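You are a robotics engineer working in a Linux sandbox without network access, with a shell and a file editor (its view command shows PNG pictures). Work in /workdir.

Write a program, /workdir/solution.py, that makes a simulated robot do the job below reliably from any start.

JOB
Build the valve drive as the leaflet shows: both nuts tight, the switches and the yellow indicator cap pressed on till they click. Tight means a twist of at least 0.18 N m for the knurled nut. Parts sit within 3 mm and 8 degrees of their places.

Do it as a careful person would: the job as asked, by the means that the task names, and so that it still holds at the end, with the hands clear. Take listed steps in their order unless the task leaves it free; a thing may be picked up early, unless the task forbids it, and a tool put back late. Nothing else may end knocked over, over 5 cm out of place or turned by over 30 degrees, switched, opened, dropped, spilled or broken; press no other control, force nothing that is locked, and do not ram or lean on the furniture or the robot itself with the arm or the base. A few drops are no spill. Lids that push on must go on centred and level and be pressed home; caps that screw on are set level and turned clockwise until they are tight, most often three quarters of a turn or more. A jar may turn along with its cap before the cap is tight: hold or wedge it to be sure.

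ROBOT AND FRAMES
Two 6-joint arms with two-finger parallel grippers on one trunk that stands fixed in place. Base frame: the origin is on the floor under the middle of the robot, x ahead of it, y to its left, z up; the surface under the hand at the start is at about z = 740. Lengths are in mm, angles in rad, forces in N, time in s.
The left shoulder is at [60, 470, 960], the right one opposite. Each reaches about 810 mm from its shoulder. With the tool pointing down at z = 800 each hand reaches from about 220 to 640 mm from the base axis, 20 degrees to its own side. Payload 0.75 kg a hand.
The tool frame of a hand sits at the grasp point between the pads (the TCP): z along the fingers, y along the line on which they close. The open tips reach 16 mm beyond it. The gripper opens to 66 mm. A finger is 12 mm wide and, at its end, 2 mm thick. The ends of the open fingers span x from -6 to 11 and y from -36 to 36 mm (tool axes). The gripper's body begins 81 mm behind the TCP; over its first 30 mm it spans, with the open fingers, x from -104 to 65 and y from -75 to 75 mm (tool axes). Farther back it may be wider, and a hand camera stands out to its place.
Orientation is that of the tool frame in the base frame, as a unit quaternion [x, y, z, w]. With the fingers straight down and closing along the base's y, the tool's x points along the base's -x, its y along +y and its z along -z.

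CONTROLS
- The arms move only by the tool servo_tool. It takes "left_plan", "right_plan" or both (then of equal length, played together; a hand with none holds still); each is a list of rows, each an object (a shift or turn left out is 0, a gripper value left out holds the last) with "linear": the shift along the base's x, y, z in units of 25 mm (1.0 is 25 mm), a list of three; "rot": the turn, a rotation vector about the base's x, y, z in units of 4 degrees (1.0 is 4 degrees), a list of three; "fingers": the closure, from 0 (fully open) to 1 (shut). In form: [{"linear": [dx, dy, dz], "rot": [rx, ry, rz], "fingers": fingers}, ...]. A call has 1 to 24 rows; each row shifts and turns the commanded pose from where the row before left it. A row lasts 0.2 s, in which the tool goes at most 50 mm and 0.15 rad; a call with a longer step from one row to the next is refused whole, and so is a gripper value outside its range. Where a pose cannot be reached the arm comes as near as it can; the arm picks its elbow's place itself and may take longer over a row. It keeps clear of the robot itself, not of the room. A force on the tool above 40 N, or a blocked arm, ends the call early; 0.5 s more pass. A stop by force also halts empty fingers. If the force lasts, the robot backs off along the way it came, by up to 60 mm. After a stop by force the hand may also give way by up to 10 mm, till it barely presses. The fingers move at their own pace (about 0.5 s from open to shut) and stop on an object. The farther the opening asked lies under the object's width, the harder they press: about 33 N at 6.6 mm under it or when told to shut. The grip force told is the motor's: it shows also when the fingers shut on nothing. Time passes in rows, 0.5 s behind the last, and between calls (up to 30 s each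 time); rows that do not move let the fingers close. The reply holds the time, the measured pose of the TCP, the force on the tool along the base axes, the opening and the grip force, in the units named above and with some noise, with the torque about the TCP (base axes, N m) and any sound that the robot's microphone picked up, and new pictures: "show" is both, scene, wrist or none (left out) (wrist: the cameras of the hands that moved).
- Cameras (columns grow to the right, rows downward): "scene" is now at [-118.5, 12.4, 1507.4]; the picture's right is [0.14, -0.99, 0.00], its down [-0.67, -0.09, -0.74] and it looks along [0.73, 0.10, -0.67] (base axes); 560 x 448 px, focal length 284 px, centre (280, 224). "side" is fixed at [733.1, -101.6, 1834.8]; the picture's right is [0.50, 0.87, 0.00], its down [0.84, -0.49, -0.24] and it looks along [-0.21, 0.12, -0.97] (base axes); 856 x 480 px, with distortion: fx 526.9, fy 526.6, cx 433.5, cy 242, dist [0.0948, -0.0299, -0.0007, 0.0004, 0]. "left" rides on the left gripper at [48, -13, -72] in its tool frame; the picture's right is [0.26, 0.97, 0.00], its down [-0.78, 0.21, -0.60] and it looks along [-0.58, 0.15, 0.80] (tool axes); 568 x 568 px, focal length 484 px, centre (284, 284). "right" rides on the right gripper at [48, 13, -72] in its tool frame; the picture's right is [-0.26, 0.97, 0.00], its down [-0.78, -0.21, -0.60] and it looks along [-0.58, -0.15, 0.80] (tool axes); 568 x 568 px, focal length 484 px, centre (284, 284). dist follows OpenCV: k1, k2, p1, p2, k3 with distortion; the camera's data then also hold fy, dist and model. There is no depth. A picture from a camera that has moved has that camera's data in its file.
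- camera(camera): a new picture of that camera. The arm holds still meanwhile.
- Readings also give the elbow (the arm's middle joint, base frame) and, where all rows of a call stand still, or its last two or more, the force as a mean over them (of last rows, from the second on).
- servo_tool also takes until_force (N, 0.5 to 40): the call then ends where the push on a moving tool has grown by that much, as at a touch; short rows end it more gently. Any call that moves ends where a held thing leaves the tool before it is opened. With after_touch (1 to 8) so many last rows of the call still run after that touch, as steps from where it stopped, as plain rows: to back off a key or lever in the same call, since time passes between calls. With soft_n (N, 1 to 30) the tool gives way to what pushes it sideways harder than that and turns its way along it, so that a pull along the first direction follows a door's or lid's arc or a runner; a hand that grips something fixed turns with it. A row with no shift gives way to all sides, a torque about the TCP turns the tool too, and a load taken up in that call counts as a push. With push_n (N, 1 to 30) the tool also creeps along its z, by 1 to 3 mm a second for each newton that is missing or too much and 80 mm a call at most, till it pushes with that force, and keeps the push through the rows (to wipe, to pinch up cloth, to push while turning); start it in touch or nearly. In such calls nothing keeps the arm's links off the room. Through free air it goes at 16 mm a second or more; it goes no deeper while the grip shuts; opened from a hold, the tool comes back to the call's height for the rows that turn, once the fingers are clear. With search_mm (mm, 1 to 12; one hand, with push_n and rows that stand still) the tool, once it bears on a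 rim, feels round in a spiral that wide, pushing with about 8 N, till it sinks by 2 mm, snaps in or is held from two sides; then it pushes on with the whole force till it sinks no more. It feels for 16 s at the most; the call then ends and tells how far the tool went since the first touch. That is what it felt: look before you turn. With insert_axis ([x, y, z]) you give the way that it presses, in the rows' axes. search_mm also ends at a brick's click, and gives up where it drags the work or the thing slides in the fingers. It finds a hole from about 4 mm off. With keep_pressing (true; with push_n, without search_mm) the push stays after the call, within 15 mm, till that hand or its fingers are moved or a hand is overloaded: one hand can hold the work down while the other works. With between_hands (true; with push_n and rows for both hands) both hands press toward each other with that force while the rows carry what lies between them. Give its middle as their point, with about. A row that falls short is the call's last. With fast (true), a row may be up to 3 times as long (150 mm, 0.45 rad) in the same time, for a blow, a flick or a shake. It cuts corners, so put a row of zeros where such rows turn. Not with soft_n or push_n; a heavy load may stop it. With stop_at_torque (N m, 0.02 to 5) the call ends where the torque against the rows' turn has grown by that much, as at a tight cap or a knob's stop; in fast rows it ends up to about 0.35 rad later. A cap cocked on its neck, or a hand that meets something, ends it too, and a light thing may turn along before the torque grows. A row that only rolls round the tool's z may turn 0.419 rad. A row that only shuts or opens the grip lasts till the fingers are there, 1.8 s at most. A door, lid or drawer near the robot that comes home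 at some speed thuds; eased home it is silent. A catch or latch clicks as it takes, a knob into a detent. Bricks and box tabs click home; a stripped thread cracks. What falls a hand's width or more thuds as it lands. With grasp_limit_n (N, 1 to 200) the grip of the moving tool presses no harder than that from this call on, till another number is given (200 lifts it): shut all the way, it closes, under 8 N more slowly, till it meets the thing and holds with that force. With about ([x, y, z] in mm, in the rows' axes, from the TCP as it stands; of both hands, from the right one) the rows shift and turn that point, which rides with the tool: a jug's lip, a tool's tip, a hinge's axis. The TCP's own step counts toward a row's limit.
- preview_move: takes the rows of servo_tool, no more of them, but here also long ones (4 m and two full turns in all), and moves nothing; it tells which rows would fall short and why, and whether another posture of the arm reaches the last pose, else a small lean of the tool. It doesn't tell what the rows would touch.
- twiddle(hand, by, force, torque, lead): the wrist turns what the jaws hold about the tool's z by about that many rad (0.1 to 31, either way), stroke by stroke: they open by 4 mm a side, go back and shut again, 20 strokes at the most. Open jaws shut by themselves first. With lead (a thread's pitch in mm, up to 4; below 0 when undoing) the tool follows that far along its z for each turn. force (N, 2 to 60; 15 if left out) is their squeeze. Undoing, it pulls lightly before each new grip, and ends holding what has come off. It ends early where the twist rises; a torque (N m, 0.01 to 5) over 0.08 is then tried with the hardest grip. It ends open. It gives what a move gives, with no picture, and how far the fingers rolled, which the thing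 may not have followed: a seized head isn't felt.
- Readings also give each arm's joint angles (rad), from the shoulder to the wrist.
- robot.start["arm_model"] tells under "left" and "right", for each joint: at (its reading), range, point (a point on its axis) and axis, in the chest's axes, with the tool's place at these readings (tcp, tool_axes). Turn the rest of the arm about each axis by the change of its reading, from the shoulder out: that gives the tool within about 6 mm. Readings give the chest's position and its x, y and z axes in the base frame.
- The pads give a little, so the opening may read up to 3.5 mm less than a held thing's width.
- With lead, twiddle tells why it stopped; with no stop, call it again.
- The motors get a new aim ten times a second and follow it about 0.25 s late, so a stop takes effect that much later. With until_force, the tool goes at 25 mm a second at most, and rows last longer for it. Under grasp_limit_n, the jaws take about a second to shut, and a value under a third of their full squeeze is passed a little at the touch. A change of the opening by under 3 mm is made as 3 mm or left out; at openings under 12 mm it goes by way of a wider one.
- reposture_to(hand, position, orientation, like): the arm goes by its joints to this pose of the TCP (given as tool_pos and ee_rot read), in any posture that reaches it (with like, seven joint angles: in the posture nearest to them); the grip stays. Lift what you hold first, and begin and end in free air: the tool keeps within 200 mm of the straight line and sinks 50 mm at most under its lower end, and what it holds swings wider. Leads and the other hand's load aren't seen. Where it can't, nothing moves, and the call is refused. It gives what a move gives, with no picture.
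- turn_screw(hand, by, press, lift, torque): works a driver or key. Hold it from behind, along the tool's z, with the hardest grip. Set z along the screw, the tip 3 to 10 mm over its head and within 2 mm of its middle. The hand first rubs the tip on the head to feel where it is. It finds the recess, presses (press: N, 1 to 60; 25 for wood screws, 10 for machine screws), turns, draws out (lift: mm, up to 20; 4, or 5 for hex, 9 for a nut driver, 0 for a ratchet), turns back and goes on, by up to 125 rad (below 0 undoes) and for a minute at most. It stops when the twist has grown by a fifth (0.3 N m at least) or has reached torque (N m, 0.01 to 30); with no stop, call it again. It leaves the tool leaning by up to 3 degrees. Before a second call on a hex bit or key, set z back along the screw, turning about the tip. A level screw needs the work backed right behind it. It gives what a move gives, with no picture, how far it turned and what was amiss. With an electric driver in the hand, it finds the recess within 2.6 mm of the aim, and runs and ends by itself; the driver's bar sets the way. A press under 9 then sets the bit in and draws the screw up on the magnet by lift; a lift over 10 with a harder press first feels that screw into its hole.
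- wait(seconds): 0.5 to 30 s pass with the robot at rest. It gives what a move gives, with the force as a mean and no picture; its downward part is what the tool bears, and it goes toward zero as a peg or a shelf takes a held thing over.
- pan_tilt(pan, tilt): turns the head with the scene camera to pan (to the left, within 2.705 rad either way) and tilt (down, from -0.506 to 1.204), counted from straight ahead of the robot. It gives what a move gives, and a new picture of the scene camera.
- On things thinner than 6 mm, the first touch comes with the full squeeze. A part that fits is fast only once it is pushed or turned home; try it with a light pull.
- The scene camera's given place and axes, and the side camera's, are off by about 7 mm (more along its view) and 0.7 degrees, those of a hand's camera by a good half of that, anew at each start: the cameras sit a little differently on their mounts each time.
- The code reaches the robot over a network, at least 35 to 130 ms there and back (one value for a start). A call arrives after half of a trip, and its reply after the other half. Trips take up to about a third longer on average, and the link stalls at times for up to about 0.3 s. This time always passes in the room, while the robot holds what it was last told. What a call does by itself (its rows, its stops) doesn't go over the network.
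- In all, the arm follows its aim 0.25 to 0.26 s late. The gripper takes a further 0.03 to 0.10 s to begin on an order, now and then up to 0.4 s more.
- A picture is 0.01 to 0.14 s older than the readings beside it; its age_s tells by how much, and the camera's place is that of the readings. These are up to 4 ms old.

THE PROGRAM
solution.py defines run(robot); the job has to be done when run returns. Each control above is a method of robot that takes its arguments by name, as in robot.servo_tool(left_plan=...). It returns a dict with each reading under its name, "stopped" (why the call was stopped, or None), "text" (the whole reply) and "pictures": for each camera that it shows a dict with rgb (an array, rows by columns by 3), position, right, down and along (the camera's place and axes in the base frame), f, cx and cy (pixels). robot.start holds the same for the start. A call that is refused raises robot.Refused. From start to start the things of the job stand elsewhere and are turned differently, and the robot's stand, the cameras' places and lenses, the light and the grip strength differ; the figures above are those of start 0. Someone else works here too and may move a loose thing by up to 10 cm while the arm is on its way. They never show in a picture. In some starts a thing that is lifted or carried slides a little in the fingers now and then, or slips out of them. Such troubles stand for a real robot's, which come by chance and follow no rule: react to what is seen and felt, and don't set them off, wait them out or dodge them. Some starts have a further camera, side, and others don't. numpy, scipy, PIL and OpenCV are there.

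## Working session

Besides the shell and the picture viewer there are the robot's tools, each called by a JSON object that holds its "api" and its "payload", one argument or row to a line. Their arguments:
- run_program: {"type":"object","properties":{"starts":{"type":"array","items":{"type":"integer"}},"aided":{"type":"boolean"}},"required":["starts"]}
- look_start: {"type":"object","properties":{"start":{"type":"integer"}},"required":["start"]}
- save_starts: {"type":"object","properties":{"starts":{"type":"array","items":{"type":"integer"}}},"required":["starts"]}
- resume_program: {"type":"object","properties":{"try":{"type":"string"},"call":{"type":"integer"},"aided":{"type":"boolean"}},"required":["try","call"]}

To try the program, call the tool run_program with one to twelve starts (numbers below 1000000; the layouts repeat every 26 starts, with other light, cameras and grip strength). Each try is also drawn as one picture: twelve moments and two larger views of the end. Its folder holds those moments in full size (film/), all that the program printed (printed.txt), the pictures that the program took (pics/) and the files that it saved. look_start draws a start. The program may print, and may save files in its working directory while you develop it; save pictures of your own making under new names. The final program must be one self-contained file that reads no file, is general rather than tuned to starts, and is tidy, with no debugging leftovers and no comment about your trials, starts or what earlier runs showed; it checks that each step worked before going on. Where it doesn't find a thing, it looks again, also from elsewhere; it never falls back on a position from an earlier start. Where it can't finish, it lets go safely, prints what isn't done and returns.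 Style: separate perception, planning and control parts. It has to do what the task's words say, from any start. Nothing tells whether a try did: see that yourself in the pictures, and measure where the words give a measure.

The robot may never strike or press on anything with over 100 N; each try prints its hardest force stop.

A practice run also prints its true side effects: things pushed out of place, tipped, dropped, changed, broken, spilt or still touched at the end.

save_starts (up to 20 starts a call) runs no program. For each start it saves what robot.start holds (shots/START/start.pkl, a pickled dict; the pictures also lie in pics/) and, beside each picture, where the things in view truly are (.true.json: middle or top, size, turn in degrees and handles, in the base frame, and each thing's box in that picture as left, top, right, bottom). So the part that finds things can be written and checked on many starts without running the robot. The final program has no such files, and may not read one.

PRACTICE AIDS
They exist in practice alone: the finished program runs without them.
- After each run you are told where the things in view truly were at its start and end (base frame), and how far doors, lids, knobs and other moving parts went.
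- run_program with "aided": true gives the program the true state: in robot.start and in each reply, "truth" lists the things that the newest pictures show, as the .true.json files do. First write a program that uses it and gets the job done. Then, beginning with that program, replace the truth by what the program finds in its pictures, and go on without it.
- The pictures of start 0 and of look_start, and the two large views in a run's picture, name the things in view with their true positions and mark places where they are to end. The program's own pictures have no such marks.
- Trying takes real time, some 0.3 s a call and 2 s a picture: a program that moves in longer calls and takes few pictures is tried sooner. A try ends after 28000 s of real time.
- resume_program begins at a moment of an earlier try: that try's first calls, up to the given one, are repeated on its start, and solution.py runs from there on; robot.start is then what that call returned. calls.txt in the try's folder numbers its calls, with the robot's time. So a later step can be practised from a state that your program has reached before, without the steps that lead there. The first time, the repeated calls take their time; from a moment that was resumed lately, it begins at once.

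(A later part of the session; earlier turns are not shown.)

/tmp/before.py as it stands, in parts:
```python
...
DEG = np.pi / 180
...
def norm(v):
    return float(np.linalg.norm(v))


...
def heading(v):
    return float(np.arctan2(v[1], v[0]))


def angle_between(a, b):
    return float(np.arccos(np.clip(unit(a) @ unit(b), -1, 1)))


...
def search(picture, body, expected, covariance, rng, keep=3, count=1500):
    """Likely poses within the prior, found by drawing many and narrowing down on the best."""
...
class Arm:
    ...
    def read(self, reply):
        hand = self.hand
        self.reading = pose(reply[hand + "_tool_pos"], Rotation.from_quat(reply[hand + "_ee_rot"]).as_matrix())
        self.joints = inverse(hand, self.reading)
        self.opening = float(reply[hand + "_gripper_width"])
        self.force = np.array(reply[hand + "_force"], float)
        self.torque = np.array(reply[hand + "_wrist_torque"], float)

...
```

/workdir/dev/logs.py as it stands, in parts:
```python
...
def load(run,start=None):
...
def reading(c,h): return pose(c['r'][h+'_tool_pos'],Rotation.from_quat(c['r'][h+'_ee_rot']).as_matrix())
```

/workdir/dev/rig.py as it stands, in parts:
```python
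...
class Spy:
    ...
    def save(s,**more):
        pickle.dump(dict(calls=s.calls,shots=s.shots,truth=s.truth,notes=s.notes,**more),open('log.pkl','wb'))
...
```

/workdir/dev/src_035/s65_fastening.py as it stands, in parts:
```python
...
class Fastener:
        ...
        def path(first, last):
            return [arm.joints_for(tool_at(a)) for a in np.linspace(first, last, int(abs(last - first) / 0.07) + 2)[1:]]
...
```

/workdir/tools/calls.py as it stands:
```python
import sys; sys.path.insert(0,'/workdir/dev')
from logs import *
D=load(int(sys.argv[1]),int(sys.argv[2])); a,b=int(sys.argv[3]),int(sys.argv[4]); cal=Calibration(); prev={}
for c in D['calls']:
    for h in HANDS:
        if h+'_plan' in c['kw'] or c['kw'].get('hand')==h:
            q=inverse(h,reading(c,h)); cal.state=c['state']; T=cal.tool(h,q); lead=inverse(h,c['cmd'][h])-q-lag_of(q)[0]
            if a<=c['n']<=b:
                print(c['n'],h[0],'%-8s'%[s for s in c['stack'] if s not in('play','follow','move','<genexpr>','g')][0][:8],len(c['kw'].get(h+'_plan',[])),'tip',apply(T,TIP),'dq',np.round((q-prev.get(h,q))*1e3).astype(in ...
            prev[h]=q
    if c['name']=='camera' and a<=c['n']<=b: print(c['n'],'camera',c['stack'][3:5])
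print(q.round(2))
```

View /tmp/m.png

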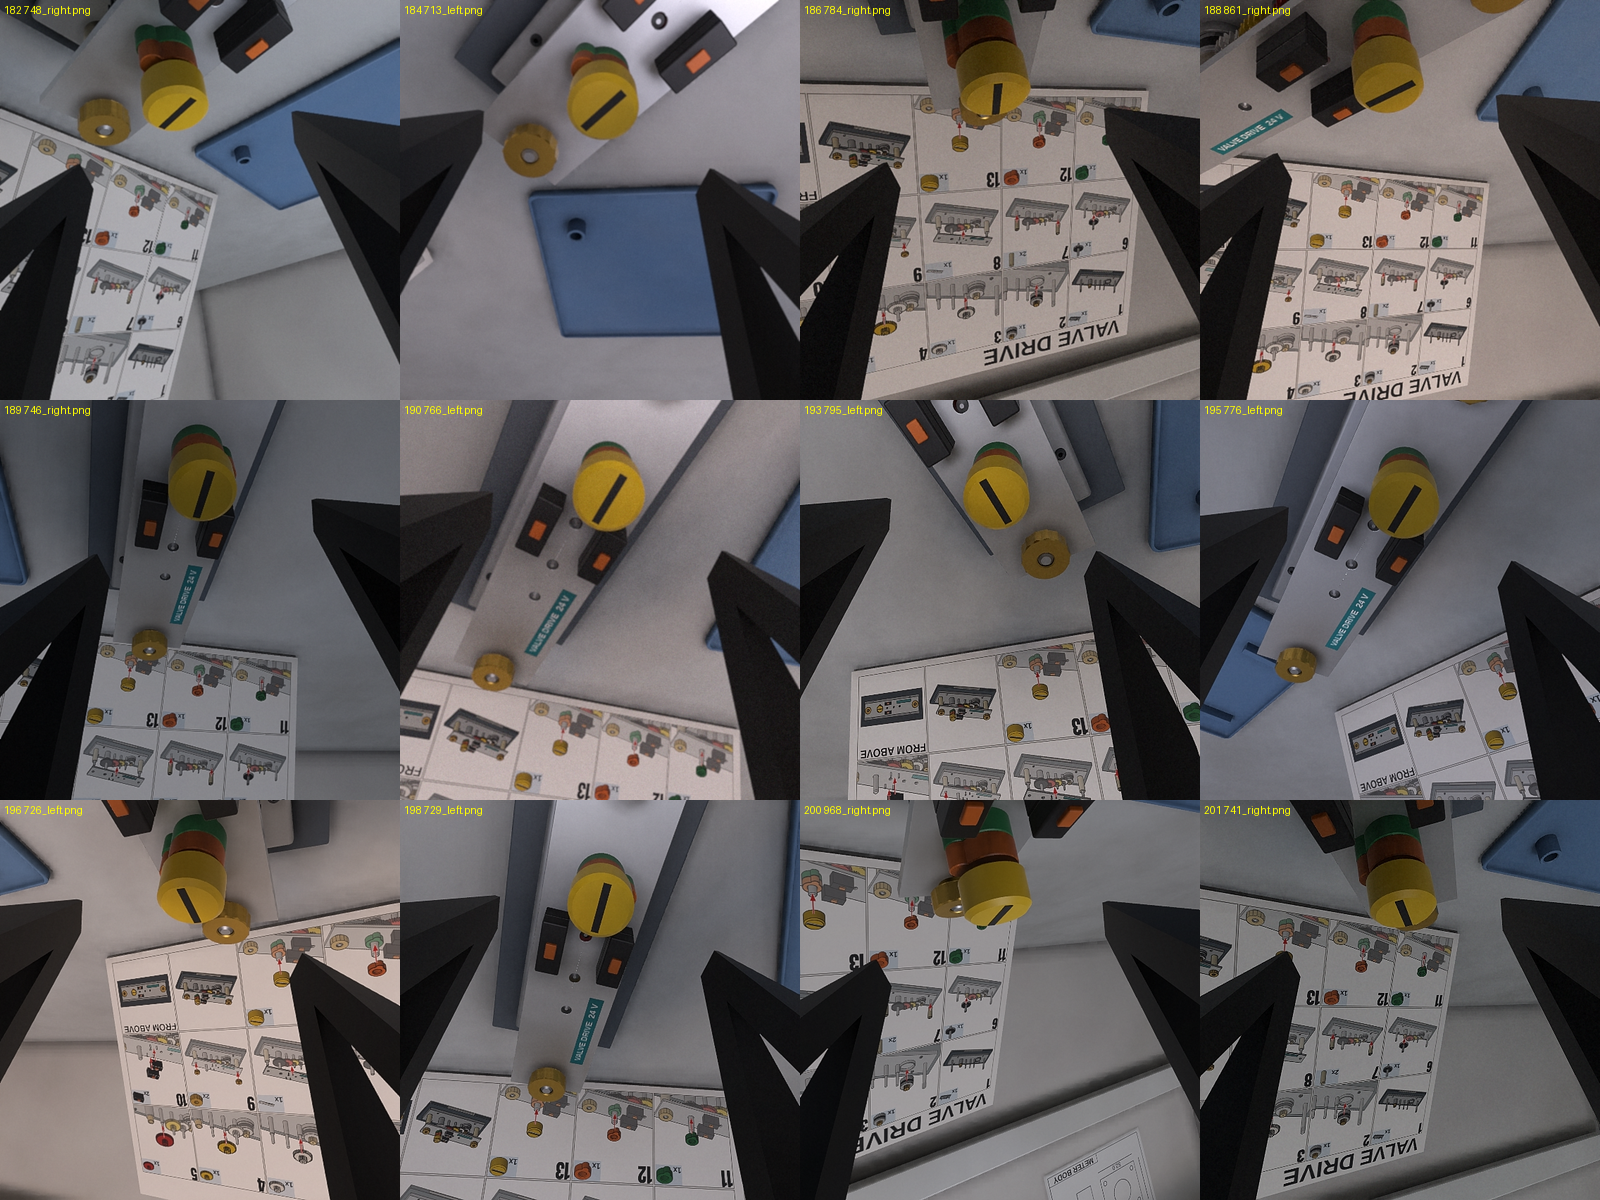

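```bash
cd /workdir; python3 - <<'E'
import glob,os,re
from PIL import Image, ImageDraw
s=195
fs=sorted([f for f in glob.glob(f'runs/036_start{s}/pics/*.png') if re.search('left|right',os.path.basename(f))],key=lambda f:int(os.path.basename(f).split('_')[0]))
fs=[f for f in fs if 150<int(os.path.basename(f).split('_')[0])<300]
fs=fs[::max(1,len(fs)//12)][:12]
W=360
im=Image.new('RGB',(W*4,W*3))
for i,f in enumerate(fs):
    p=Image.open(f).convert('RGB').resize((W,W),Image.LANCZOS)
    ImageDraw.Draw(p).text((4,4),os.path.basename(f),fill=(255,255,0))
    im.paste(p,((i%4)*W,(i//4)*W))
im.save('/tmp/m.png')
E
cat src/s65_fastening.py
```

```text
from s60_handling import *  # LINK

# =====================================================================================
# Control: screwing the nuts tight and pressing parts home
# =====================================================================================

TIGHT = 0.2              # N m beyond the wrist's friction, where the job asks for 0.18
SEATED = 0.7             # a nut that is seen this little over its seat may be down on it
NEARLY_DOWN = 2.2        # and one that is seen this high may be down too, if it goes no lower
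ROLL_FORCE = 2.5         # of a pad on the side of a nut
LAST_STROKE = 45 * DEG   # enough to tighten a nut that has been rolled down


class Fastener:
    def __init__(self, eyes):
        self.eyes, self.planner = eyes, eyes.planner
        self.room, self.calibration = eyes.room, eyes.calibration

    def push_home(self, arm, point, forces):
        """Press a point of the tool straight down, harder and harder, till a click is heard."""
        at = arm.tool
        for force in forces:
            if arm.clicked:
                break
            arm.push(-force * Z, point, at, 6 if force < 36 else 30)
            log("push", force, gap(arm.tool, at) * [1, 1, 1, 57, 57, 57], arm.force, arm.clicked, (arm.stopped or "")[:60])  # LINK
        arm.push(-1 * Z, point, stride=15)
        self.calibration.loosen(1.0)
        return arm.clicked

    def press_held(self, arm):
        arm.held.fast = self.push_home(arm, arm.in_hand[:3, 3], (14, 21, 27, 32))

    def press(self, step, part):
        """Press a part home with the fingertips on its top."""
        plan = self.planner.pressing(part)
        if plan is None:
            raise Setback("the %s cannot be reached from above" % part.kind.name)
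        hand, touch, point = plan
        arm, place = self.eyes.use(hand), self.room.on_casting(part.pose)
        arm.travel(*self.planner.lookout(hand, part.pose @ touch, 40))
        self.eyes.seen_on_casting(self.eyes.snap(arm), part, place)
        tool = part.pose @ touch
        arm.move(shifted(tool, 8 * Z), 12, PRESSED[part.kind][1])
        arm.settle(shifted(tool, 6 * Z), point, side=1.0, height=2.5)
        arm.clicked = False
        arm.move(shifted(tool, -2 * Z), 4, free=False)
        part.fast = self.push_home(arm, point, (18, 26, 32, 44, 58))
        arm.move(backed_off(tool), 14, free=False)
        arm.grip(FULL_OPENING)
        if not part.fast:
            self.planner.shunned.append((hand, tool))
            raise Setback("the %s did not click" % part.kind.name)

    def nut_place(self, step, height, angle=0.0):
        """The pose of a nut that stood this high over its seat, after a clockwise turn."""
        sunk = max(height - THREAD_PITCH * angle / (2 * np.pi), 0)
        return self.calibration.casting() @ step.seat @ pose(sunk * Z, rot_z(-angle))

    def gauge(self, arm, step, nut, height):
        """How high a nut stands over its seat, and whether it is seen where it was expected."""
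        seen = self.eyes.seen_on_casting(self.eyes.snap(arm), nut, shifted(step.seat, height * Z))
        place = self.room.on_casting(nut.pose)
        if seen and step.holds(place):
            height = float(np.clip(place[2, 3], step.seat[2, 3], step.rest[2, 3]) - step.seat[2, 3])
            nut.threaded |= place[2, 3] < step.rest[2, 3] - 2
        nut.pose = self.nut_place(step, height)
        return height, seen and step.holds(place) and norm(place[:2, 3] - step.seat[:2, 3]) < 1.8

    def look_at(self, arm, step, nut, height, grasp, opening):
        """Gauge a nut from behind a grasp. If it is not where it was expected, the casting may have been pushed."""
        for looked_again in (False, True):
            self.eyes.use(arm.hand)
            arm.travel(*self.planner.lookout(arm.hand, self.nut_place(step, height) @ grasp, opening))
            height, as_expected = self.gauge(arm, step, nut, height)
            if as_expected or looked_again:
                break
            if nut.threaded:
                self.eyes.relocate_casting(arm.hand)
            elif not self.eyes.check_on_casting(nut, step):
                raise Setback("the nut is not on its post")
        return height

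    def tighten(self, step, nut):
        """Screw a nut down till it is tight. Where the wrist has little room, it is rolled most of the way."""
        height = max(self.room.on_casting(nut.pose)[2, 3] - step.seat[2, 3], 0)
        stroke = self.planner.stroke(nut, self.nut_place(step, 0))
        if stroke is None:
            raise Setback("the nut cannot be turned")
        rolling = self.planner.rolling(nut, self.nut_place(step, 0)) if stroke[2] < np.pi else None
        log("stroke", stroke[0], stroke[2] / DEG, angle_between(stroke[1][:3, 2], -Z) / DEG, rolling and angle_between(rolling[1][:3, 2], -Z) / DEG)  # LINK
        if rolling and height > SEATED:
            height = self.roll_down(step, nut, height, *rolling)
        if rolling and height < 2 * SEATED:
            stroke = self.planner.stroke(nut, self.nut_place(step, 0), LAST_STROKE) or stroke
        self.screw(step, nut, height, *stroke)

    def surround(self, arm, tool, opening):
        """From the lookout, take the opened fingers round a nut."""
        arm.move(backed_off(tool, 25), opening=opening)
        if arm.move(tool, 12):
            arm.settle(tool, side=1.3, height=1.5, turn=2 * DEG)
        if arm.stopped or apply(arm.tool, TIP)[2] > apply(tool, TIP)[2] + 5:
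            arm.move(backed_off(tool), 14, free=False)
            self.planner.shunned.append((arm.hand, tool))
            raise Setback("the fingers did not get round the nut")

    def roll(self, arm, start, way, force):
        """One pad draws the nut along on the way out, the other on the way back; False if they have slid off it."""
        across = np.cross(Z, unit(way))
        cycle = [(share, -1) for share in (0, 0, 0.25, 0.5, 0.75, 1)] + [(share, 1) for share in (1, 1, 0.75, 0.5, 0.25, 0)]
        tools = [shifted(start, share * way + side * ((ROLL_OPENING - 25.2) / 2 + 0.07 * share * norm(way)) * across)
                 for share, side in cycle]
        done = arm.rub(tools, [side * force * across for _, side in cycle])
        off = apply(arm.tool, TIP) - apply(tools[-1], TIP)
        return done and abs(off @ across) < 5 and off[2] < 7

    def roll_down(self, step, nut, height, hand, first, way):
        """Spin a nut down between open fingers, till it is seen to go no lower."""
        def start():
            return self.nut_place(step, 0.6 * height) @ first
        arm, force, before = self.eyes.use(hand), ROLL_FORCE, np.inf
        for _ in range(16):
            height = self.look_at(arm, step, nut, height, first, ROLL_OPENING + 10)
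            log("roll", height, force, norm(way))  # LINK
            gain = THREAD_PITCH * norm(way) / 90
            stalled = before - height < 1.5 * gain
            if max(before, height) < SEATED or (stalled and height < NEARLY_DOWN):
                break
            force, before = min(force + stalled, 4.5) if height > NEARLY_DOWN else ROLL_FORCE, height
            self.surround(arm, start(), ROLL_OPENING + 10)
            arm.grip(ROLL_OPENING)
            for cycle in range(int(np.clip(height / gain + 3, 4, 10))):
                if not self.roll(arm, start(), self.nut_place(step, 0)[:3, :3] @ way, force):
                    log("slid off", cycle, arm.stopped or "")  # LINK
                    way, force = way * max(0.88, ROLL_STROKES[-1] / norm(way)), ROLL_FORCE
                    before = before if cycle > 1 or height < SEATED else np.inf
                    break
                height = max(height - gain, 0)
            arm.move(arm.tool, 8, ROLL_OPENING + 10, free=False)
            arm.move(backed_off(arm.tool), 14, free=False)
            arm.synced = False
            self.calibration.loosen(1.0)
        return height

    def screw(self, step, nut, height, hand, grasp, span, opening):
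        """Turn a nut clockwise stroke by stroke, till it is down and stops the wrist time after time."""
        def tool_at(angle):
            return self.nut_place(step, height, angle) @ grasp

        def path(first, last):
            return [arm.joints_for(tool_at(a)) for a in np.linspace(first, last, int(abs(last - first) / 0.07) + 2)[1:]]
        arm = self.eyes.use(hand)
        upright = angle_between(grasp[:3, 2], -Z) < 14 * DEG
        stops, total, overturned, around = 0, 0.0, 0.0, False
        enough = 2 if span > 25 * DEG else 4
        while not nut.fast:
            if stops > enough + 3 or total > 9 * 2 * np.pi:
                self.planner.shunned.append((hand, tool_at(0)))
                raise Setback("the nut does not come down tight")
            if around:
                height = self.gauge(arm, step, nut, height)[0]
                arm.settle(tool_at(0), side=1.3, height=1.5, turn=2 * DEG)
            else:
                height = self.look_at(arm, step, nut, height, grasp, opening)
                self.surround(arm, tool_at(0), opening)
            arm.grip(0)
            if abs(arm.opening - NUT_WIDTH) > 3.5:
                arm.grip(opening)
                raise Setback("the fingers did not close on the nut")
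            angle = span
            if not arm.follow(path(0, span), 25, free=False, stop_at_torque=TIGHT):
                short = heading(arm.tool[:3, 1]) - heading(tool_at(span)[:3, 1])
                angle = span - np.clip((short + 0.2) % (2 * np.pi) - 0.2, 0, span)
            resisted = "torque" in (arm.stopped or "")
            log("turned", angle / DEG, height, arm.torque @ arm.tool[:3, 2] / arm.tool[2, 2], arm.force, gap(arm.tool, tool_at(angle)) * [1, 1, 1, 57, 57, 57], (arm.stopped or "")[:70])  # LINK
            if resisted:
                # The hand swings back at a stop, so it ends with a plain turn forward.
                last = min(angle + 15 * DEG, span + 4 * DEG * upright)
                arm.follow(path(angle, last), 25, free=False, rest=1)
                log("snug", arm.torque @ arm.tool[:3, 2] / arm.tool[2, 2], arm.opening)  # LINK
                angle = last
            arm.grip(opening)
            self.calibration.loosen(0.5 if upright else 1.0)
            stops, total = (stops + 1) * resisted, total + max(angle, 0.5)
            overturned += max(angle, 0.6) * (height < SEATED)
            height = max(height - THREAD_PITCH * angle / (2 * np.pi), 0)
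            # Fingers too weak to stop the wrist slip on the seated nut, and then it is as tight as they can make it.
            nut.fast = (stops >= enough and height < SEATED * (2 + stops - enough)) or overturned > 3.3 * np.pi
            around = upright and not nut.fast
            if around:
                arm.sync()
                arm.follow(path(angle, 0), swing=0.35 if span > np.pi else ROW_TURN)
            else:
                arm.move(backed_off(arm.tool), 14)
        nut.pose, nut.threaded = self.nut_place(step, 0), True
```

View /tmp/m.png

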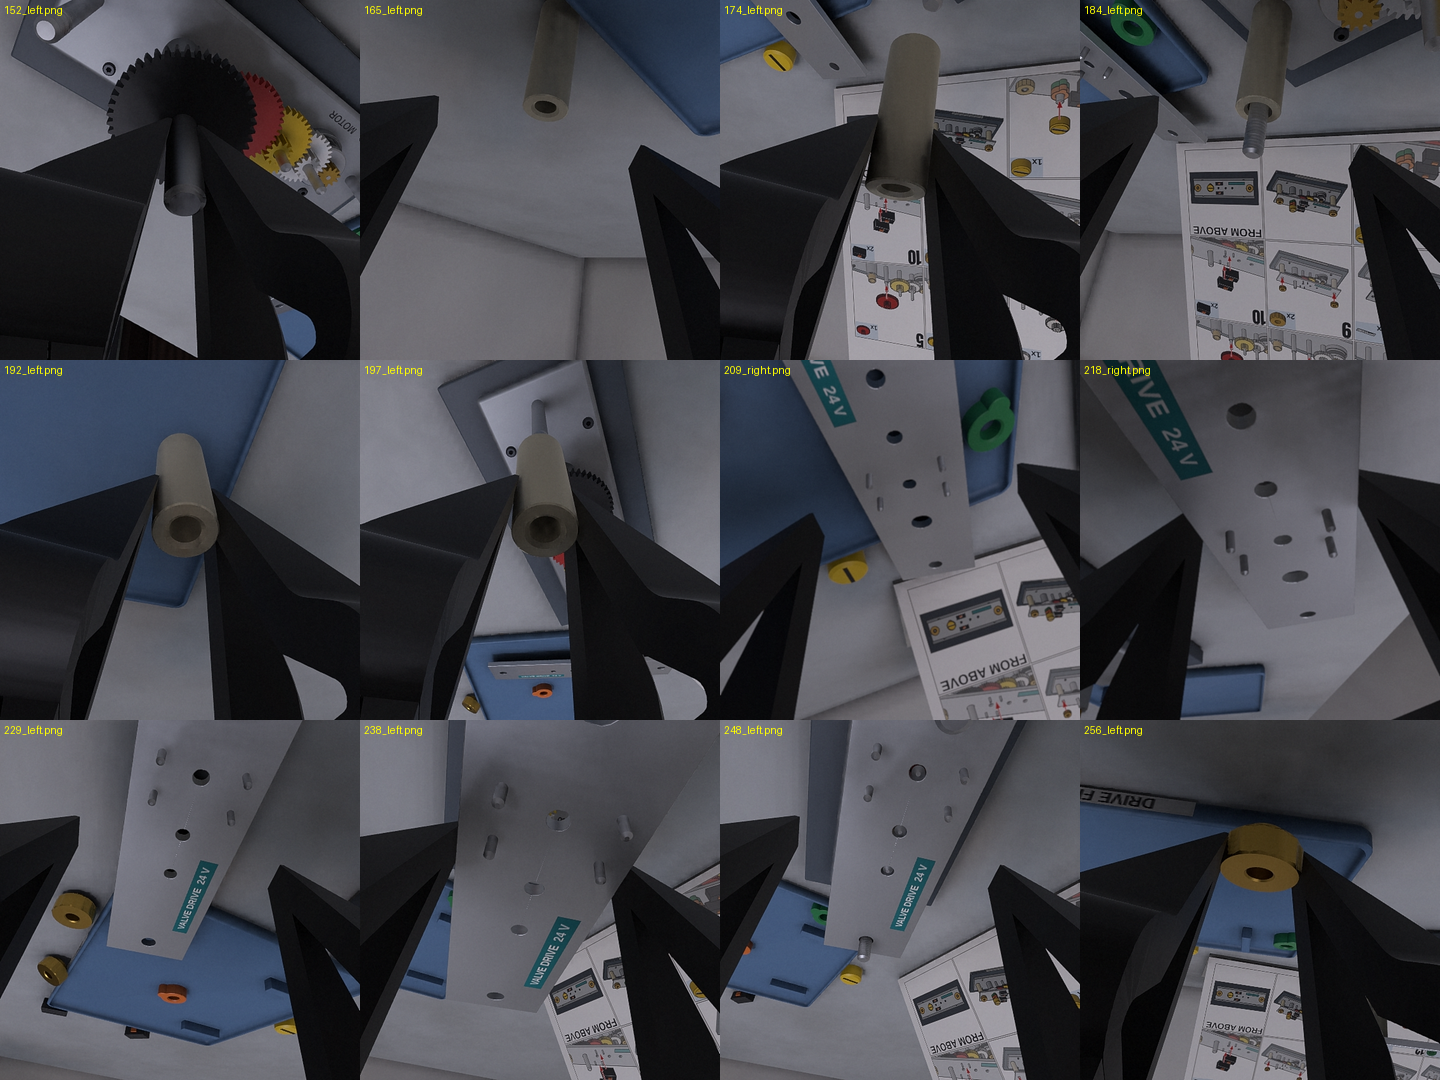

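```bash
cd /workdir; cat dev/logs.py | head -40; python3 - <<'E'
import sys; sys.path.insert(0,'/workdir/dev')
from logs import *
for s in (157,159,161,165,166,168,171,173,176,177,179,180):
    L=open(f'runs/035_start{s}/notes.txt').read().splitlines()
    out=[];cur=[]
    for l in L:
        w=l.split()
        if len(w)<3: continue
        if w[2]=='==' and cur: out.append(cur);cur=[]
        if w[2] in('turned','snug'): cur.append(l)
    if cur: out.append(cur)
    for c in out:
        sn=[float(l.split()[3]) for l in c if l.split()[2]=='snug']
        tu=[l for l in c if l.split()[2]=='turned']
        print(s,'strokes',len(tu),'stops',sum('torque' in l for l in tu),'last stop' , 'torque' in tu[-1],'snug',sn[-4:], 'last h',tu[-1].split()[4],'tw',tu[-1].split()[5])
E
```

```text
import sys,glob,json; sys.path.insert(0,'/workdir/dev')
from rig import *
from viz import *
BYNAME={k.name:k for k in KINDS}
NAMES={'drive motor':MOTOR,'small gear':GEARS[0],'medium gear':GEARS[1],'large gear':GEARS[2],'output wheel':WHEEL,'top plate':TOP_PLATE,'spacer sleeve':SLEEVE,'knurled nut':NUT,'limit switch':SWITCH,'indicator cap':CAP,'switch cam':CAMS[0]}
def load(run,start=None):
    d=glob.glob('/workdir/runs/%03d_start%s'%(run,'*' if start is None else start))
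    if start is None: return [load(run,int(x.split('start')[1])) for x in sorted(d) if os.path.exists(x+'/log.pkl')]
    d=d[0]; D=pickle.load(open(d+'/log.pkl','rb')); D['dir']=d; D['start']=start
    for h in HANDS:
        fs=sorted((f for f in glob.glob(d+'/pics/*_%s.png'%h) if not os.path.basename(f).startswith('000')),key=lambda f:int(os.path.basename(f).split('_')[0]))
        L=[sh for sh in D['shots'] if sh['h']==h]
        for sh,f in zip(L[::-1],fs[::-1]): sh['file']=f; sh['start']=start; sh['D']=D
    return D
def pic_of(sh,cal=None):
    p=Picture(dict(sh['shot'],rgb=cv2.imread(sh['file'])[...,::-1])); cal=cal or sh['cal']; m=cal.mount(sh['h'])
    p.camera=cal.tool(sh['h'],sh['joints'])@m; p.blockers.append((finger_solids(sh['opening']),inv(m),.6)); p.hand=sh['h']; p.joints=sh['joints']
    return p
def reading(c,h): return pose(c['r'][h+'_tool_pos'],Rotation.from_quat(c['r'][h+'_ee_rot']).as_matrix())
157 strokes 2 stops 2 last stop True snug [-0.01, 0.05] last h 0.00 tw -0.11
157 strokes 9 stops 2 last stop True snug [0.51, -0.02] last h 0.00 tw -0.30
159 strokes 9 stops 2 last stop True snug [0.29, 0.51] last h 0.00 tw -0.29
159 strokes 2 stops 2 last stop True snug [0.46, 0.36] last h 0.00 tw -0.14
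161 strokes 9 stops 2 last stop True snug [0.38, 0.38] last h 0.00 tw -0.17
161 strokes 3 stops 2 last stop True snug [0.27, 0.25] last h 0.09 tw -0.08
165 strokes 9 stops 2 last stop True snug [0.37, 0.5] last h 0.00 tw -0.12
165 strokes 2 stops 2 last stop True snug [0.2, 0.4] last h 0.00 tw -0.39
166 strokes 9 stops 2 last stop True snug [0.37, 0.53] last h 0.00 tw -0.30
166 strokes 9 stops 2 last stop True snug [0.3, 0.04] last h 0.00 tw -0.22
168 strokes 9 stops 2 last stop True snug [0.33, 0.39] last h 0.00 tw -0.08
168 strokes 2 stops 2 last stop True snug [0.5, 0.28] last h 0.00 tw -0.11
171 strokes 5 stops 3 last stop True snug [0.15, 0.12, 0.13] last h 0.37 tw 0.04
171 strokes 9 stops 2 last stop True snug [0.46, 0.43] last h 0.00 tw -0.29
173 strokes 9 stops 2 last stop True snug [0.4, 0.61] last h 0.00 tw -0.45
173 strokes 7 stops 4 last stop True snug [0.06, 0.22, 0.25, 0.22] last h 0.00 tw 0.08
176 strokes 2 stops 2 last stop True snug [0.27, 0.05] last h 0.00 tw -0.10
176 strokes 9 stops 2 last stop True snug [0.13, 0.03] last h 0.03 tw -0.12
177 strokes 3 stops 2 last stop True snug [0.42, 0.39] last h 0.00 tw -0.08
177 strokes 9 stops 2 last stop True snug [0.01, 0.59] last h 0.13 tw -0.37
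179 strokes 9 stops 2 last stop True snug [0.13, 0.51] last h 0.00 tw -0.35
179 strokes 2 stops 2 last stop True snug [0.33, 0.38] last h 0.00 tw -0.28
180 strokes 2 stops 2 last stop True snug [0.53, 0.4] last h 0.00 tw -0.03
180 strokes 9 stops 2 last stop True snug [0.37, 0.61] last h 0.16 tw -0.21
```

```bash
cd /workdir; cat > /tmp/nuts.py <<'E'
import sys; sys.path.insert(0,'/workdir/dev')
from logs import *
run=int(sys.argv[1])
for s in map(int,sys.argv[2:]):
    D=load(run,s); C=D['calls']
    rows=[]
    for i,c in enumerate(C):
        if c['name']=='servo_tool' and 'stop_at_torque' in c['kw']:
            hand='left' if 'left_plan' in c['kw'] else 'right'
            p=np.array(c['r'][hand+'_tool_pos'])
            def nut(c):
                T=[t for t in c['r'].get('truth',[]) if t.get('name','').startswith('knurled') ]
                T=[t for t in T if np.linalg.norm(np.array(t['centre'])-p)<45]
                return (T[0]['centre'][2],T[0]['yaw']) if T else (np.nan,np.nan)
            if 'torque' in (c['r']['stopped'] or ''):
                R=reading(c,hand)[:3,:3]
                hy=[heading(reading(C[j],hand)[:3,1])/DEG for j in (i-1,i,i+1)]
                print(s,c['n'],hand[0],'lean %2.0f'%(angle_between(R[:,2],-Z)/DEG),'hand %6.0f %6.0f %6.0f'%tuple(hy),' | '.join('%.2f %6.1f'%nut(C[j]) for j in (i-1,i,i+1,i+2)))
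E
python3 - <<'E'
import sys; sys.path.insert(0,'/workdir/dev')
from logs import *
D=load(35,171); print([t for t in D['calls'][300]['r']['truth'] if 'nut' in str(t)][:2])
E
python3 /tmp/nuts.py 35 157 159 161 165 166 168 171 173 176 177 179 180
```

```text
[{'name': 'knurled nut', 'centre': [454.0, -452.0, 747.0], 'size': [26.0, 26.0, 14.0], 'yaw': 64.0, 'tilt': 0, 'foot_top_z': [740.0, 754.0]}, {'name': 'knurled nut', 'centre': [613.0, 28.0, 832.0], 'size': [26.0, 26.0, 14.0], 'yaw': -116.0, 'tilt': 0, 'foot_top_z': [825.0, 839.0]}]
157 313 l lean 29 hand     73     70     56 828.00  113.0 | 828.00  109.0 | 828.00  109.0 | 828.00  109.0
157 324 l lean 29 hand     73     71     58 828.00  109.0 | 828.00  108.0 | 828.00  107.0 | 828.00  107.0
157 437 l lean 15 hand     -2    -56    -65 828.00    5.0 | 828.00  -35.0 | 828.00  -41.0 | 828.00  -41.0
157 449 l lean 16 hand   -174    180    167 828.00  -41.0 | 828.00  -41.0 | 828.00  -41.0 | 828.00  -41.0
159 338 l lean 16 hand   -157    134    122 828.00   66.0 | 828.00   -4.0 | 828.00   -7.0 | 828.00   -7.0
159 350 l lean 16 hand   -157   -170   -180 828.00   -7.0 | 828.00   -9.0 | 828.00  -13.0 | 828.00  -13.0
159 443 r lean 25 hand    157    144    133 828.00   39.0 | 828.00   30.0 | 828.00   22.0 | 828.00   22.0
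159 453 r lean 25 hand    156    133    121 828.00   22.0 | 828.00   20.0 | 828.00   20.0 | 828.00   20.0
161 372 l lean 17 hand    170     24     13 828.00   84.0 | 828.00  -40.0 | 828.00  -43.0 | 828.00  -43.0
161 384 l lean 14 hand    170    156    144 828.00  -43.0 | 828.00  -43.0 | 828.00  -43.0 | 828.00  -43.0
161 535 l lean 37 hand     82     80     67 828.00  -69.0 | 828.00  -74.0 | 828.00  -77.0 | 828.00  -77.0
161 545 l lean 37 hand     81     77     64 828.00  -77.0 | 828.00  -77.0 | 828.00  -77.0 | 828.00  -77.0
165 331 l lean 13 hand   -140    150    138 828.00  169.0 | 828.00   97.0 | 828.00   89.0 | 828.00   89.0
165 343 l lean 13 hand   -140   -160   -170 828.00   89.0 | 828.00   89.0 | 828.00   84.0 | 828.00   84.0
165 450 l lean 15 hand    108     99     86 828.00 -123.0 | 828.00 -134.0 | 828.00 -136.0 | 828.00 -136.0
165 462 l lean 14 hand    108    105     95 828.00 -136.0 | 828.00 -142.0 | 828.00 -142.0 | 828.00 -143.0
166 427 l lean  1 hand   -157    123    112 828.00   29.0 | 828.00  -36.0 | 828.00  -43.0 | 828.00  -43.0
166 434 l lean  1 hand   -156   -159   -168 828.00  -44.0 | 828.00  -47.0 | 828.00  -51.0 | 828.00  -51.0
166 513 r lean  0 hand    -75   -156   -168 828.00   96.0 | 828.00   12.0 | 828.00   10.0 | 828.00   10.0
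166 521 r lean  1 hand    -75    -78    -91 828.00   10.0 | 828.00   16.0 | 828.00   16.0 | 828.00   16.0
168 331 l lean 15 hand   -156     99     88 828.00  121.0 | 828.00   35.0 | 828.00   30.0 | 828.00   30.0
168 343 l lean 17 hand   -156   -177    171 828.00   30.0 | 828.00   29.0 | 828.00   29.0 | 828.00   29.0
168 500 l lean 19 hand     73     59     48 828.00  -36.0 | 828.00  -50.0 | 828.00  -58.0 | 828.00  -58.0
168 510 l lean 19 hand     73     51     39 828.00  -58.0 | 828.00  -58.0 | 828.00  -58.0 | 828.00  -59.0
171 360 l lean 41 hand     74     58     43 828.00  147.0 | 828.00  131.0 | 828.00  117.0 | 828.00  117.0
171 380 l lean 41 hand     74     49     33 828.00  117.0 | 828.00  117.0 | 828.00  117.0 | 828.00  117.0
171 390 l lean 42 hand     74     48     33 828.00  117.0 | 828.00  117.0 | 828.00  117.0 | 828.00  117.0
171 466 r lean  2 hand    -75    175    165 828.00  157.0 | 828.00   64.0 | 828.00   59.0 | 828.00   59.0
171 475 r lean  2 hand    -75   -103   -113 828.00   59.0 | 828.00   57.0 | 828.00   56.0 | 828.00   56.0
173 298 l lean  1 hand   -172     97     86 828.00   65.0 | 828.00  -13.0 | 828.00  -22.0 | 828.00  -22.0
173 306 l lean  1 hand   -173    175    167 828.00  -22.0 | 828.00  -27.0 | 828.00  -30.0 | 828.00  -30.0
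173 414 r lean 43 hand    176    135    135 828.00  165.0 | 828.00  157.0 | 828.00  157.0 | 828.00  157.0
173 443 r lean 42 hand    176    170    157 828.00  148.0 | 828.00  148.0 | 828.00  147.0 | 828.00  147.0
173 461 r lean 42 hand    176    168    155 828.00  147.0 | 828.00  147.0 | 828.00  147.0 | 828.00  147.0
173 473 r lean 42 hand    176    168    154 828.00  147.0 | 828.00  147.0 | 828.00  146.0 | 828.00  146.0
176 306 r lean 28 hand    157    131    118 828.00  -47.0 | 828.00  -74.0 | 828.00  -77.0 | 828.00  -77.0
176 316 r lean 27 hand    158    155    142 828.00  -77.0 | 828.00  -77.0 | 828.00  -77.0 | 828.00  -77.0
176 395 r lean  2 hand    -63   -154   -166 828.00   15.0 | 828.00  -74.0 | 828.00  -74.0 | 828.00  -74.0
176 404 r lean  2 hand    -63    -68    -81 828.00  -74.0 | 828.00  -66.0 | 828.00  -66.0 | 828.00  -66.0
177 326 l lean 16 hand     79     74     62 828.00  150.0 | 828.00  146.0 | 828.00  136.0 | 828.00  136.0
177 336 l lean 15 hand     79     63     51 828.00  136.0 | 828.00  136.0 | 828.00  135.0 | 828.00  135.0
177 436 l lean 17 hand   -158    134    121 828.00   65.0 | 828.00    0.0 | 828.00    0.0 | 828.00    0.0
177 446 l lean 17 hand   -159   -164   -173 828.00    0.0 | 828.00   -2.0 | 828.00   -8.0 | 828.00   -8.0
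179 331 l lean 13 hand   -168    118    104 828.00   61.0 | 828.00  -11.0 | 828.00  -11.0 | 828.00  -11.0
179 341 l lean 14 hand   -168   -177    173 828.00  -11.0 | 828.00  -20.0 | 828.00  -27.0 | 828.00  -27.0
179 463 l lean 16 hand     76     65     52 828.00 -120.0 | 828.00 -133.0 | 828.00 -134.0 | 828.00 -134.0
179 473 l lean 16 hand     76     64     54 828.00 -134.0 | 828.00 -139.0 | 828.00 -139.0 | 828.00 -139.0
180 388 r lean 16 hand    160    155    144 828.00  -86.0 | 828.00  -93.0 | 828.00 -101.0 | 828.00 -101.0
180 399 r lean 15 hand    160    145    133 828.00 -101.0 | 828.00 -102.0 | 828.00 -102.0 | 828.00 -102.0
180 499 r lean 18 hand    -80   -150   -162 828.00 -132.0 | 828.00  154.0 | 828.00  152.0 | 828.00  152.0
180 509 r lean 18 hand    -80    -96   -106 828.00  152.0 | 828.00  152.0 | 828.00  146.0 | 828.00  146.0
```

```bash
cd /workdir; python3 tools/calls.py 35 176 390 410 2>&1 | cut -c1-260; grep -n "" runs/035_start176/notes.txt | awk '$1~/:(39[0-9]|40[0-9])$/' | cut -c1-200; cat src/s50_arm.py
```

```text
390 r screw    17 tip [367.4  -3.1 824.4] dq [   2  -31   61   -1  -29 1960] lead [  1 -15   1   3   2   2] F [ 2  2 -3] 23.1  
391 r grip     1 tip [367.5  -3.3 824.7] dq [ 0 -3  4 -1 -3  3] lead [  1 -12  -3   3   6  -1] F [10 15 -2] 34.0  
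392 r screw    19 tip [367.5  -2.8 824.7] dq [    5     0    -1     9    -3 -5229] lead [ -1 -11  -5  -1  10  -7] F [10 15 -3] 34.0  
393 camera ['gauge', 'screw']
394 r grip     1 tip [367.4  -3.2 824.9] dq [ 0  0  0 -1  2  1] lead [ -1 -11  -5   0   8  -8] F [-3 -2 -4] 24.8  
395 r screw    24 tip [367.5  -3.  824.8] dq [   2   32  -60    0   32 1582] lead [ -12  -12   -4   -1    6 1696] F [-4 -4  0] 24.8 stopped in row 13 (right hand): the torque grew by the amount asked; t 
396 r screw    5 tip [367.2  -2.  824.4] dq [  0   6 -10   0   3 220] lead [ 0 13 -5 -2  5 44] F [ -8 -13   4] 24.8  
397 r grip     1 tip [367.8  -1.4 823.8] dq [ 0 -1  4 -1 -9 15] lead [ 1 14 -9 -1 13 29] F [0 0 2] 34.6  
398 r sync     0 tip [367.6  -2.3 823.7] dq [ 0  0  0 -2  4  0] lead [ 1 13 -8  1  9 29] F [ 1  2 -2] 34.6  
399 r screw    9 tip [367.9  -2.3 826.9] dq [   -2   -32    51     2   -16 -1821] lead [ -1 -16  11   0  -5  -4] F [ 5  8 -4] 34.6  
400 camera ['gauge', 'screw']
401 r settle   1 tip [367.9  -2.3 826.8] dq [ 0 -1  3 -1 -3  1] lead [ 3 -9  4  0  2  2] F [ 9 14 -1] 34.6  
402 r settle   1 tip [367.2  -3.6 823.8] dq [ -1  -2  13   1 -10  -1] lead [ 3 -6 -4  0  8  2] F [10 14 -2] 34.6  
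403 r grip     1 tip [366.8  -3.5 823.8] dq [ 1 -1  1  0 -1  1] lead [ 3 -5 -5  0  8  2] F [-1 -3 -4] 24.8  
404 r screw    24 tip [365.8  -3.6 824. ] dq [ 2  0 -1 -1  4 85] lead [ -13   17  -62    0   32 3198] F [-3 -6  0] 24.8 stopped in row 3 (right hand): the torque grew by the amount asked; th 
405 r screw    5 tip [366.5  -3.1 824. ] dq [  0   7 -14   3   7 237] lead [-2 14 -9 -2  3 27] F [ -8 -13   3] 23.4  
406 r grip     1 tip [366.6  -3.7 821.8] dq [ 0  2  4 -1 -4  2] lead [ -2  12 -12   0   7  24] F [-5 -9  1] 34.3  
407 r screw    5 tip [366.4  -5.5 858.6] dq [ -2 -33 -62   1 105 -11] lead [  1 -20 -15  -2   8  12] F [ 1  0 -5] 34.3  
408 r sync     0 tip [366.5  -5.7 859.6] dq [ 0 -1 -1  0  2  0] lead [  1 -19 -14  -2   6  13] F [ 2  4 -1] 34.3  
409 r travel   14 tip [ 537.8 -268.7  783. ] dq [-809  282 -131  556  245    0] lead [ 6  7  6  1 -1  0] F [-5  0  2] 66.0  
410 camera ['take_hold', 'pick']
[-0.  -0.4  2.1 -0.   1.4 -0.1]
214:390 664s turned 300.00 1.09 0.05 [ 2.1  2.1 -2.9] [ 0.  -0.4 -0.5 -0.3 -0.3  0.2] 
215:393 669s casting 0 True 0.87 33.54 [-0.2  0.1  0.1  0.1 -0.  -0. ]
216:393 669s seen 0.63 [-0.6 -0.3  0.  -0.1 -0.7  0. ]
217:395 674s turned 90.75 0.08 -0.22 [-3.8 -3.7 -0.5] [ 0.3 -0.2 -0.  -0.   0.1  0. ] stopped in row 13 (right hand): the torque grew by the amount asked; t
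218:396 675s snug 0.13 24.80
219:400 679s casting 0 True 0.89 35.80 [-0.1  0.3  0.1  0.1  0.   0. ]
220:400 679s seen 0.73 [-0.8 -0.4  0.  -0.1 -0.4  0. ]
221:404 684s turned 4.69 0.03 -0.12 [-3.  -5.6  0.1] [-1.2 -0.8 -0.8 -0.2  0.1 -0. ] stopped in row 3 (right hand): the torque grew by the amount asked; th
222:405 685s snug 0.03 23.40
223:407 688s == switch
224:407 688s transfer right True lean 39.70 [ 517.9 -248.   747.8]
from s45_planning import *  # LINK

# =====================================================================================
# Control: one arm, moved in spite of its friction and sag
# =====================================================================================

ROW_TURN = 0.14          # the most that a plain row turns the tool


def log(*a):  # LINK
    pass  # LINK


class Setback(Exception):
    """A move did not go as planned, and its step has to be taken up anew."""


class Arm:
    """Turns true poses into servo rows, and learns how far each joint lags its command."""

    def __init__(self, robot, hand, planner):
        self.robot, self.hand, self.planner = robot, hand, planner
        self.room, self.calibration = planner.room, planner.room.calibration
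        self.other = None
        self.bias = np.zeros((2, 6))               # what lag_of misses, for falling and for rising angles
        self.held, self.width = None, 0.0
        self.gripped = self.in_hand = None         # its pose in the tool frame, as gripped and as last seen
        self.stopped, self.clicked = None, False
        self.mountings = []                        # how far from its nominal place the robot reports the camera
        self.read(robot.start)
        self.anchor()

    def read(self, reply):
        hand = self.hand
        self.reading = pose(reply[hand + "_tool_pos"], Rotation.from_quat(reply[hand + "_ee_rot"]).as_matrix())
        self.joints = inverse(hand, self.reading)
        self.opening = float(reply[hand + "_gripper_width"])
        self.force = np.array(reply[hand + "_force"], float)
        self.torque = np.array(reply[hand + "_wrist_torque"], float)

    def anchor(self):
        """The robot has set the commanded pose itself, to about where the arm is."""
        self.command, self.synced = forward(self.hand, self.joints + self.lead(self.joints, 0)), False

    def take(self, reply):
        self.stopped = reply["stopped"] or ("out of reach" if "out of reach" in reply["text"] else None)
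        self.clicked |= any(sound in str(reply.get("heard")) for sound in ("snap", "click"))
        for arm in (self, self.other):
            arm.read(reply)
            if self.stopped:
                arm.anchor()
        part = self.held
        if part:
            part.pose = self.tool @ self.in_hand
            if self.opening < self.width - 5:
                self.held = None
                self.room.lose(part)
                raise Setback("the %s slipped out of the fingers" % part.kind.name)

    @property
    def tool(self):
        return self.calibration.tool(self.hand, self.joints)

    def joints_for(self, T):
        return inverse(self.hand, T) - self.calibration.offsets(self.hand)

    def sync(self):
        """Make the command known again after the robot has changed it. Only in free air."""
        if self.synced:
            return
        goal = forward(self.hand, self.joints + self.lead(self.joints, 0))
        try:
            reply = self.robot.reposture_to(hand=self.hand, position=goal[:3, 3].tolist(),
                                            orientation=Rotation.from_matrix(goal[:3, :3]).as_quat().tolist(),
                                            like=np.insert(self.joints, 2, 0.0).tolist())
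        except self.robot.Refused:
            log("sync refused")  # LINK
            return
        self.command, self.synced = goal, True
        self.other.anchor()
        self.take(reply)

    def play(self, commands, opening=None, **options):
        """Send one row for each commanded pose; False if the robot stopped early."""
        for first in range(0, len(commands), 24):
            rows = []
            for command in commands[first:first + 24]:
                step = gap(command, self.command)
                rows.append({"linear": (step[:3] / 25).tolist(), "rot": (step[3:] / (4 * DEG)).tolist()})
                self.command = command
            if opening is not None and first == 0:
                rows[0]["fingers"] = float(np.clip(1 - opening / FULL_OPENING, 0, 1))
            try:
                self.take(self.robot.servo_tool(**{self.hand + "_plan": rows}, **options))
            except self.robot.Refused as refusal:
                self.anchor()
                raise Setback("the robot refused a move: %s" % refusal) from None
            if self.stopped:
                return False
        return True

    def grip(self, opening):
        return self.play([self.command], opening)

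    def spaced(self, joint_path, stride, swing=ROW_TURN):
        """Commanded poses along a path of commanded joint angles, at most a stride and a swing apart."""
        fine = [self.command]
        joint_path = [inverse(self.hand, self.command)] + list(joint_path)
        for a, b in zip(joint_path, joint_path[1:]):
            count = int(np.abs(b - a).max() / 0.02) + 1
            fine += [forward(self.hand, a + (b - a) * (i + 1) / count) for i in range(count)]
        steps = np.array([gap(b, a) for a, b in zip(fine, fine[1:])])
        way = np.r_[0, np.cumsum(np.maximum(np.linalg.norm(steps[:, :3], axis=1) / stride,
                                            np.linalg.norm(steps[:, 3:], axis=1) / swing) + 1e-9)]
        commands = []
        for mark in np.linspace(0, way[-1], int(way[-1]) + 2)[1:]:
            i = min(np.searchsorted(way, mark) - 1, len(steps) - 1)
            commands.append(nudged(fine[i], steps[i] * (mark - way[i]) / (way[i + 1] - way[i])))
        return commands

    def lead(self, joints, sense):
        """Command minus angle of joints that are moving in this sense (-1 to 1)."""
        sag, friction = lag_of(joints)
        return sag + self.bias.mean(0) + sense * (friction + (self.bias[1] - self.bias[0]) / 2)

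    def leaning(self):
        """In which sense the command is now drawing each joint, as a share of its friction."""
        sag, friction = lag_of(self.joints)
        return (inverse(self.hand, self.command) - self.joints - sag - self.bias.mean(0)) / friction

    def led(self, joint_path):
        """The commands that take the joints along the path, each led by its lag; and how each moved last."""
        resting = np.clip(self.leaning(), -0.8, 0.8)
        reached, commands, sense = self.joints.copy(), [], np.zeros(6)
        for joints in joint_path:
            sense = np.where(np.abs(joints - reached) > 1e-3, np.sign(joints - reached), sense)
            moving = (np.abs(joints - reached) > 1e-3) | ((joints - reached) * sense > 0)
            reached = np.where(moving, joints, reached)
            commands.append(reached + self.lead(reached, np.where(sense != 0, sense, resting)))
        return commands, sense

    def follow(self, joint_path, stride=45.0, opening=None, free=True, swing=ROW_TURN, rest=0, **options):
        """Move through joint angles. In free air, the error at the end teaches the lag."""
        before = self.joints
        commands, sense = self.led(joint_path)
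        commands = self.spaced(commands, stride, swing)
        last = gap(commands[-1], ([self.command] + commands)[-2])
        rest = max(rest, int(np.searchsorted([5, 14, 25], max(norm(last[:3]), 200 * norm(last[3:])))))
        if swing > ROW_TURN:
            options["fast"] = True
        if not self.play(commands + commands[-1:] * rest, opening, **options):
            return False
        if free:
            short = sense * (joint_path[-1] - self.joints) > 0
            slid = short | (sense * (self.joints - before) > 2e-3) | ((sense != 0) & (len(joint_path) > 1))
            surprise = slid * (inverse(self.hand, self.command) - self.joints - self.lead(self.joints, sense))
            shares = 0.65 + 0.35 * np.outer([-1, 1], sense)
            self.bias = 0.98 * self.bias + 0.3 * shares * np.clip(surprise, -0.008, 0.008)
            stray = forward(self.hand, self.joints, True)[1][:, :5] @ surprise[:5]
            if norm(stray[:3]) > 11 or norm(stray[3:]) > 0.04:
                log("surprise", surprise * 1e3, stray[:3])  # LINK
                self.synced = False
            if norm(stray[:3]) > 45 or norm(stray[3:]) > 0.25:
                self.anchor()
                return False
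        return True

    def give(self, joints, force, point):
        """How far the soft joints yield when a point of the tool exerts a force (room's axes)."""
        T, J = forward(self.hand, joints + self.calibration.offsets(self.hand), True)
        return J.T @ np.r_[force, np.cross(T[:3, :3] @ point, force)] / STIFFNESS

    def push(self, force, point, at=None, stride=8.0):
        """Press a point of the tool against what it touches, at this tool pose."""
        joints = self.joints if at is None else self.joints_for(at)
        give = self.give(joints, force, point)
        goal = joints + give + self.lead(joints, np.clip(give / lag_of(joints)[1] * 3, -1, 1))
        commands = self.spaced([goal], stride)
        return self.play(commands + commands[-1:])

    def rub(self, tools, forces):
        """Go through tool poses, about one a row, while the fingertips press with these forces."""
        path = [self.joints_for(T) for T in tools]
        commands = [self.command]
        for joints, led, force in zip(path, self.led(path)[0], forces):
            start = commands[-1]
            step = gap(forward(self.hand, led + self.give(joints, force, TIP)), start)
            count = int(max(norm(step[:3]) / 45, norm(step[3:]) / ROW_TURN)) + 1
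            commands += [nudged(start, step * (i + 1) / count) for i in range(count)]
        return self.play(commands[1:])

    def straight(self, goal):
        """Joint angles along the straight way to a pose."""
        start = self.tool
        step = gap(goal, start)
        count = int(max(norm(step[:3]) / 8, norm(step[3:]) / 0.08)) + 1
        return [self.joints_for(nudged(start, step * (i + 1) / count)) for i in range(count)]

    def move(self, goal, stride=25.0, opening=None, free=True):
        return self.follow(self.straight(goal), stride, opening, free)

    def skin(self, opening):
        """Points on the gripper and on what it holds (tool frame)."""
        points = list(gripper_points(self.hand, round(opening)))
        if self.held:
            points.append(apply(self.in_hand, np.vstack([self.held.corners, self.held.body.points[::3]])))
        return np.vstack(points)

    def travel(self, goal, opening=None):
        """Go to a pose over everything that is in the way. After a stop in free air, go on slowly."""
        stride, arrived = 45.0, 0
        while arrived < 2:
            self.sync()
            skin = self.skin(max(self.opening, opening or 0))
            path = self.planner.route(self.hand, self.joints, self.joints_for(goal), skin, self.held)
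            if path is None:
                raise Setback("no free way for the %s hand" % self.hand)
            if self.follow(path, stride, opening):
                arrived += 1 + self.synced
            elif stride > 20 and self.room.clearance(apply(self.tool, skin), self.held).min() > 18:
                log("stopped in free air", self.force, self.stopped or "")  # LINK
                stride = 20.0
            else:
                self.planner.shunned.append((self.hand, goal))
                raise Setback("the %s hand was stopped on its way" % self.hand)

    def settle(self, goal, point=TIP, side=0.7, height=1.5, turn=1.0 * DEG, tries=2):
        """Bring a point of the tool onto its place under goal, by the joints that stick least."""
        scale = 1 / np.array([side, side, height, turn, turn, turn])
        for attempt in range(tries + 1):
            T, J = forward(self.hand, self.joints + self.calibration.offsets(self.hand), True)
            J[:3] -= skew(T[:3, :3] @ point) @ J[3:]
            error = np.r_[apply(goal, point) - apply(T, point), gap(goal, T)[3:]] * scale
            if max(norm(error[:2]), abs(error[2]), norm(error[3:])) < 1:
                return True
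            if attempt == tries:
                return False
            lead = self.leaning()
            options = []
            for used in ([0, 3, 4, 5], [0, 2, 3, 4, 5], [0, 1, 3, 4, 5], [0, 1, 2, 3, 4, 5]):
                A = J[:, used] * scale[:, None]
                change = np.zeros(6)
                change[used] = np.linalg.solve(A.T @ A + np.eye(len(used)) / 0.05 ** 2, A.T @ error)
                reversals = (change * lead < 0) @ [0, 0.9, 0.35, 0, 0, 0]
                options.append((norm(error - (J @ change) * scale) + reversals + 0.1 * len(used), change))
            if not self.follow([self.joints + cheapest(options)]):
                return False

    def picture(self):
        """A new picture of this hand's camera, placed by the calibration."""
        picture = Picture(self.robot.camera(camera=self.hand)["pictures"][self.hand])
        self.mountings.append(gap(inv(self.reading) @ picture.reading, nominal_mount(self.hand)))
        reported = nudged(nominal_mount(self.hand), np.median(self.mountings[-25:], 0))
        self.joints = inverse(self.hand, picture.reading @ inv(reported))
        picture.hand, picture.joints = self.hand, self.joints
        self.calibration.drift(self.hand, self.joints)
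        mount = self.calibration.mount(self.hand)
        picture.camera = self.tool @ mount
        picture.blockers.append((finger_solids(self.opening), inv(mount), 0.6))
        return picture


def both_arms(robot, planner):
    left, right = (Arm(robot, hand, planner) for hand in HANDS)
    left.other, right.other = right, left
    return {"left": left, "right": right}
```

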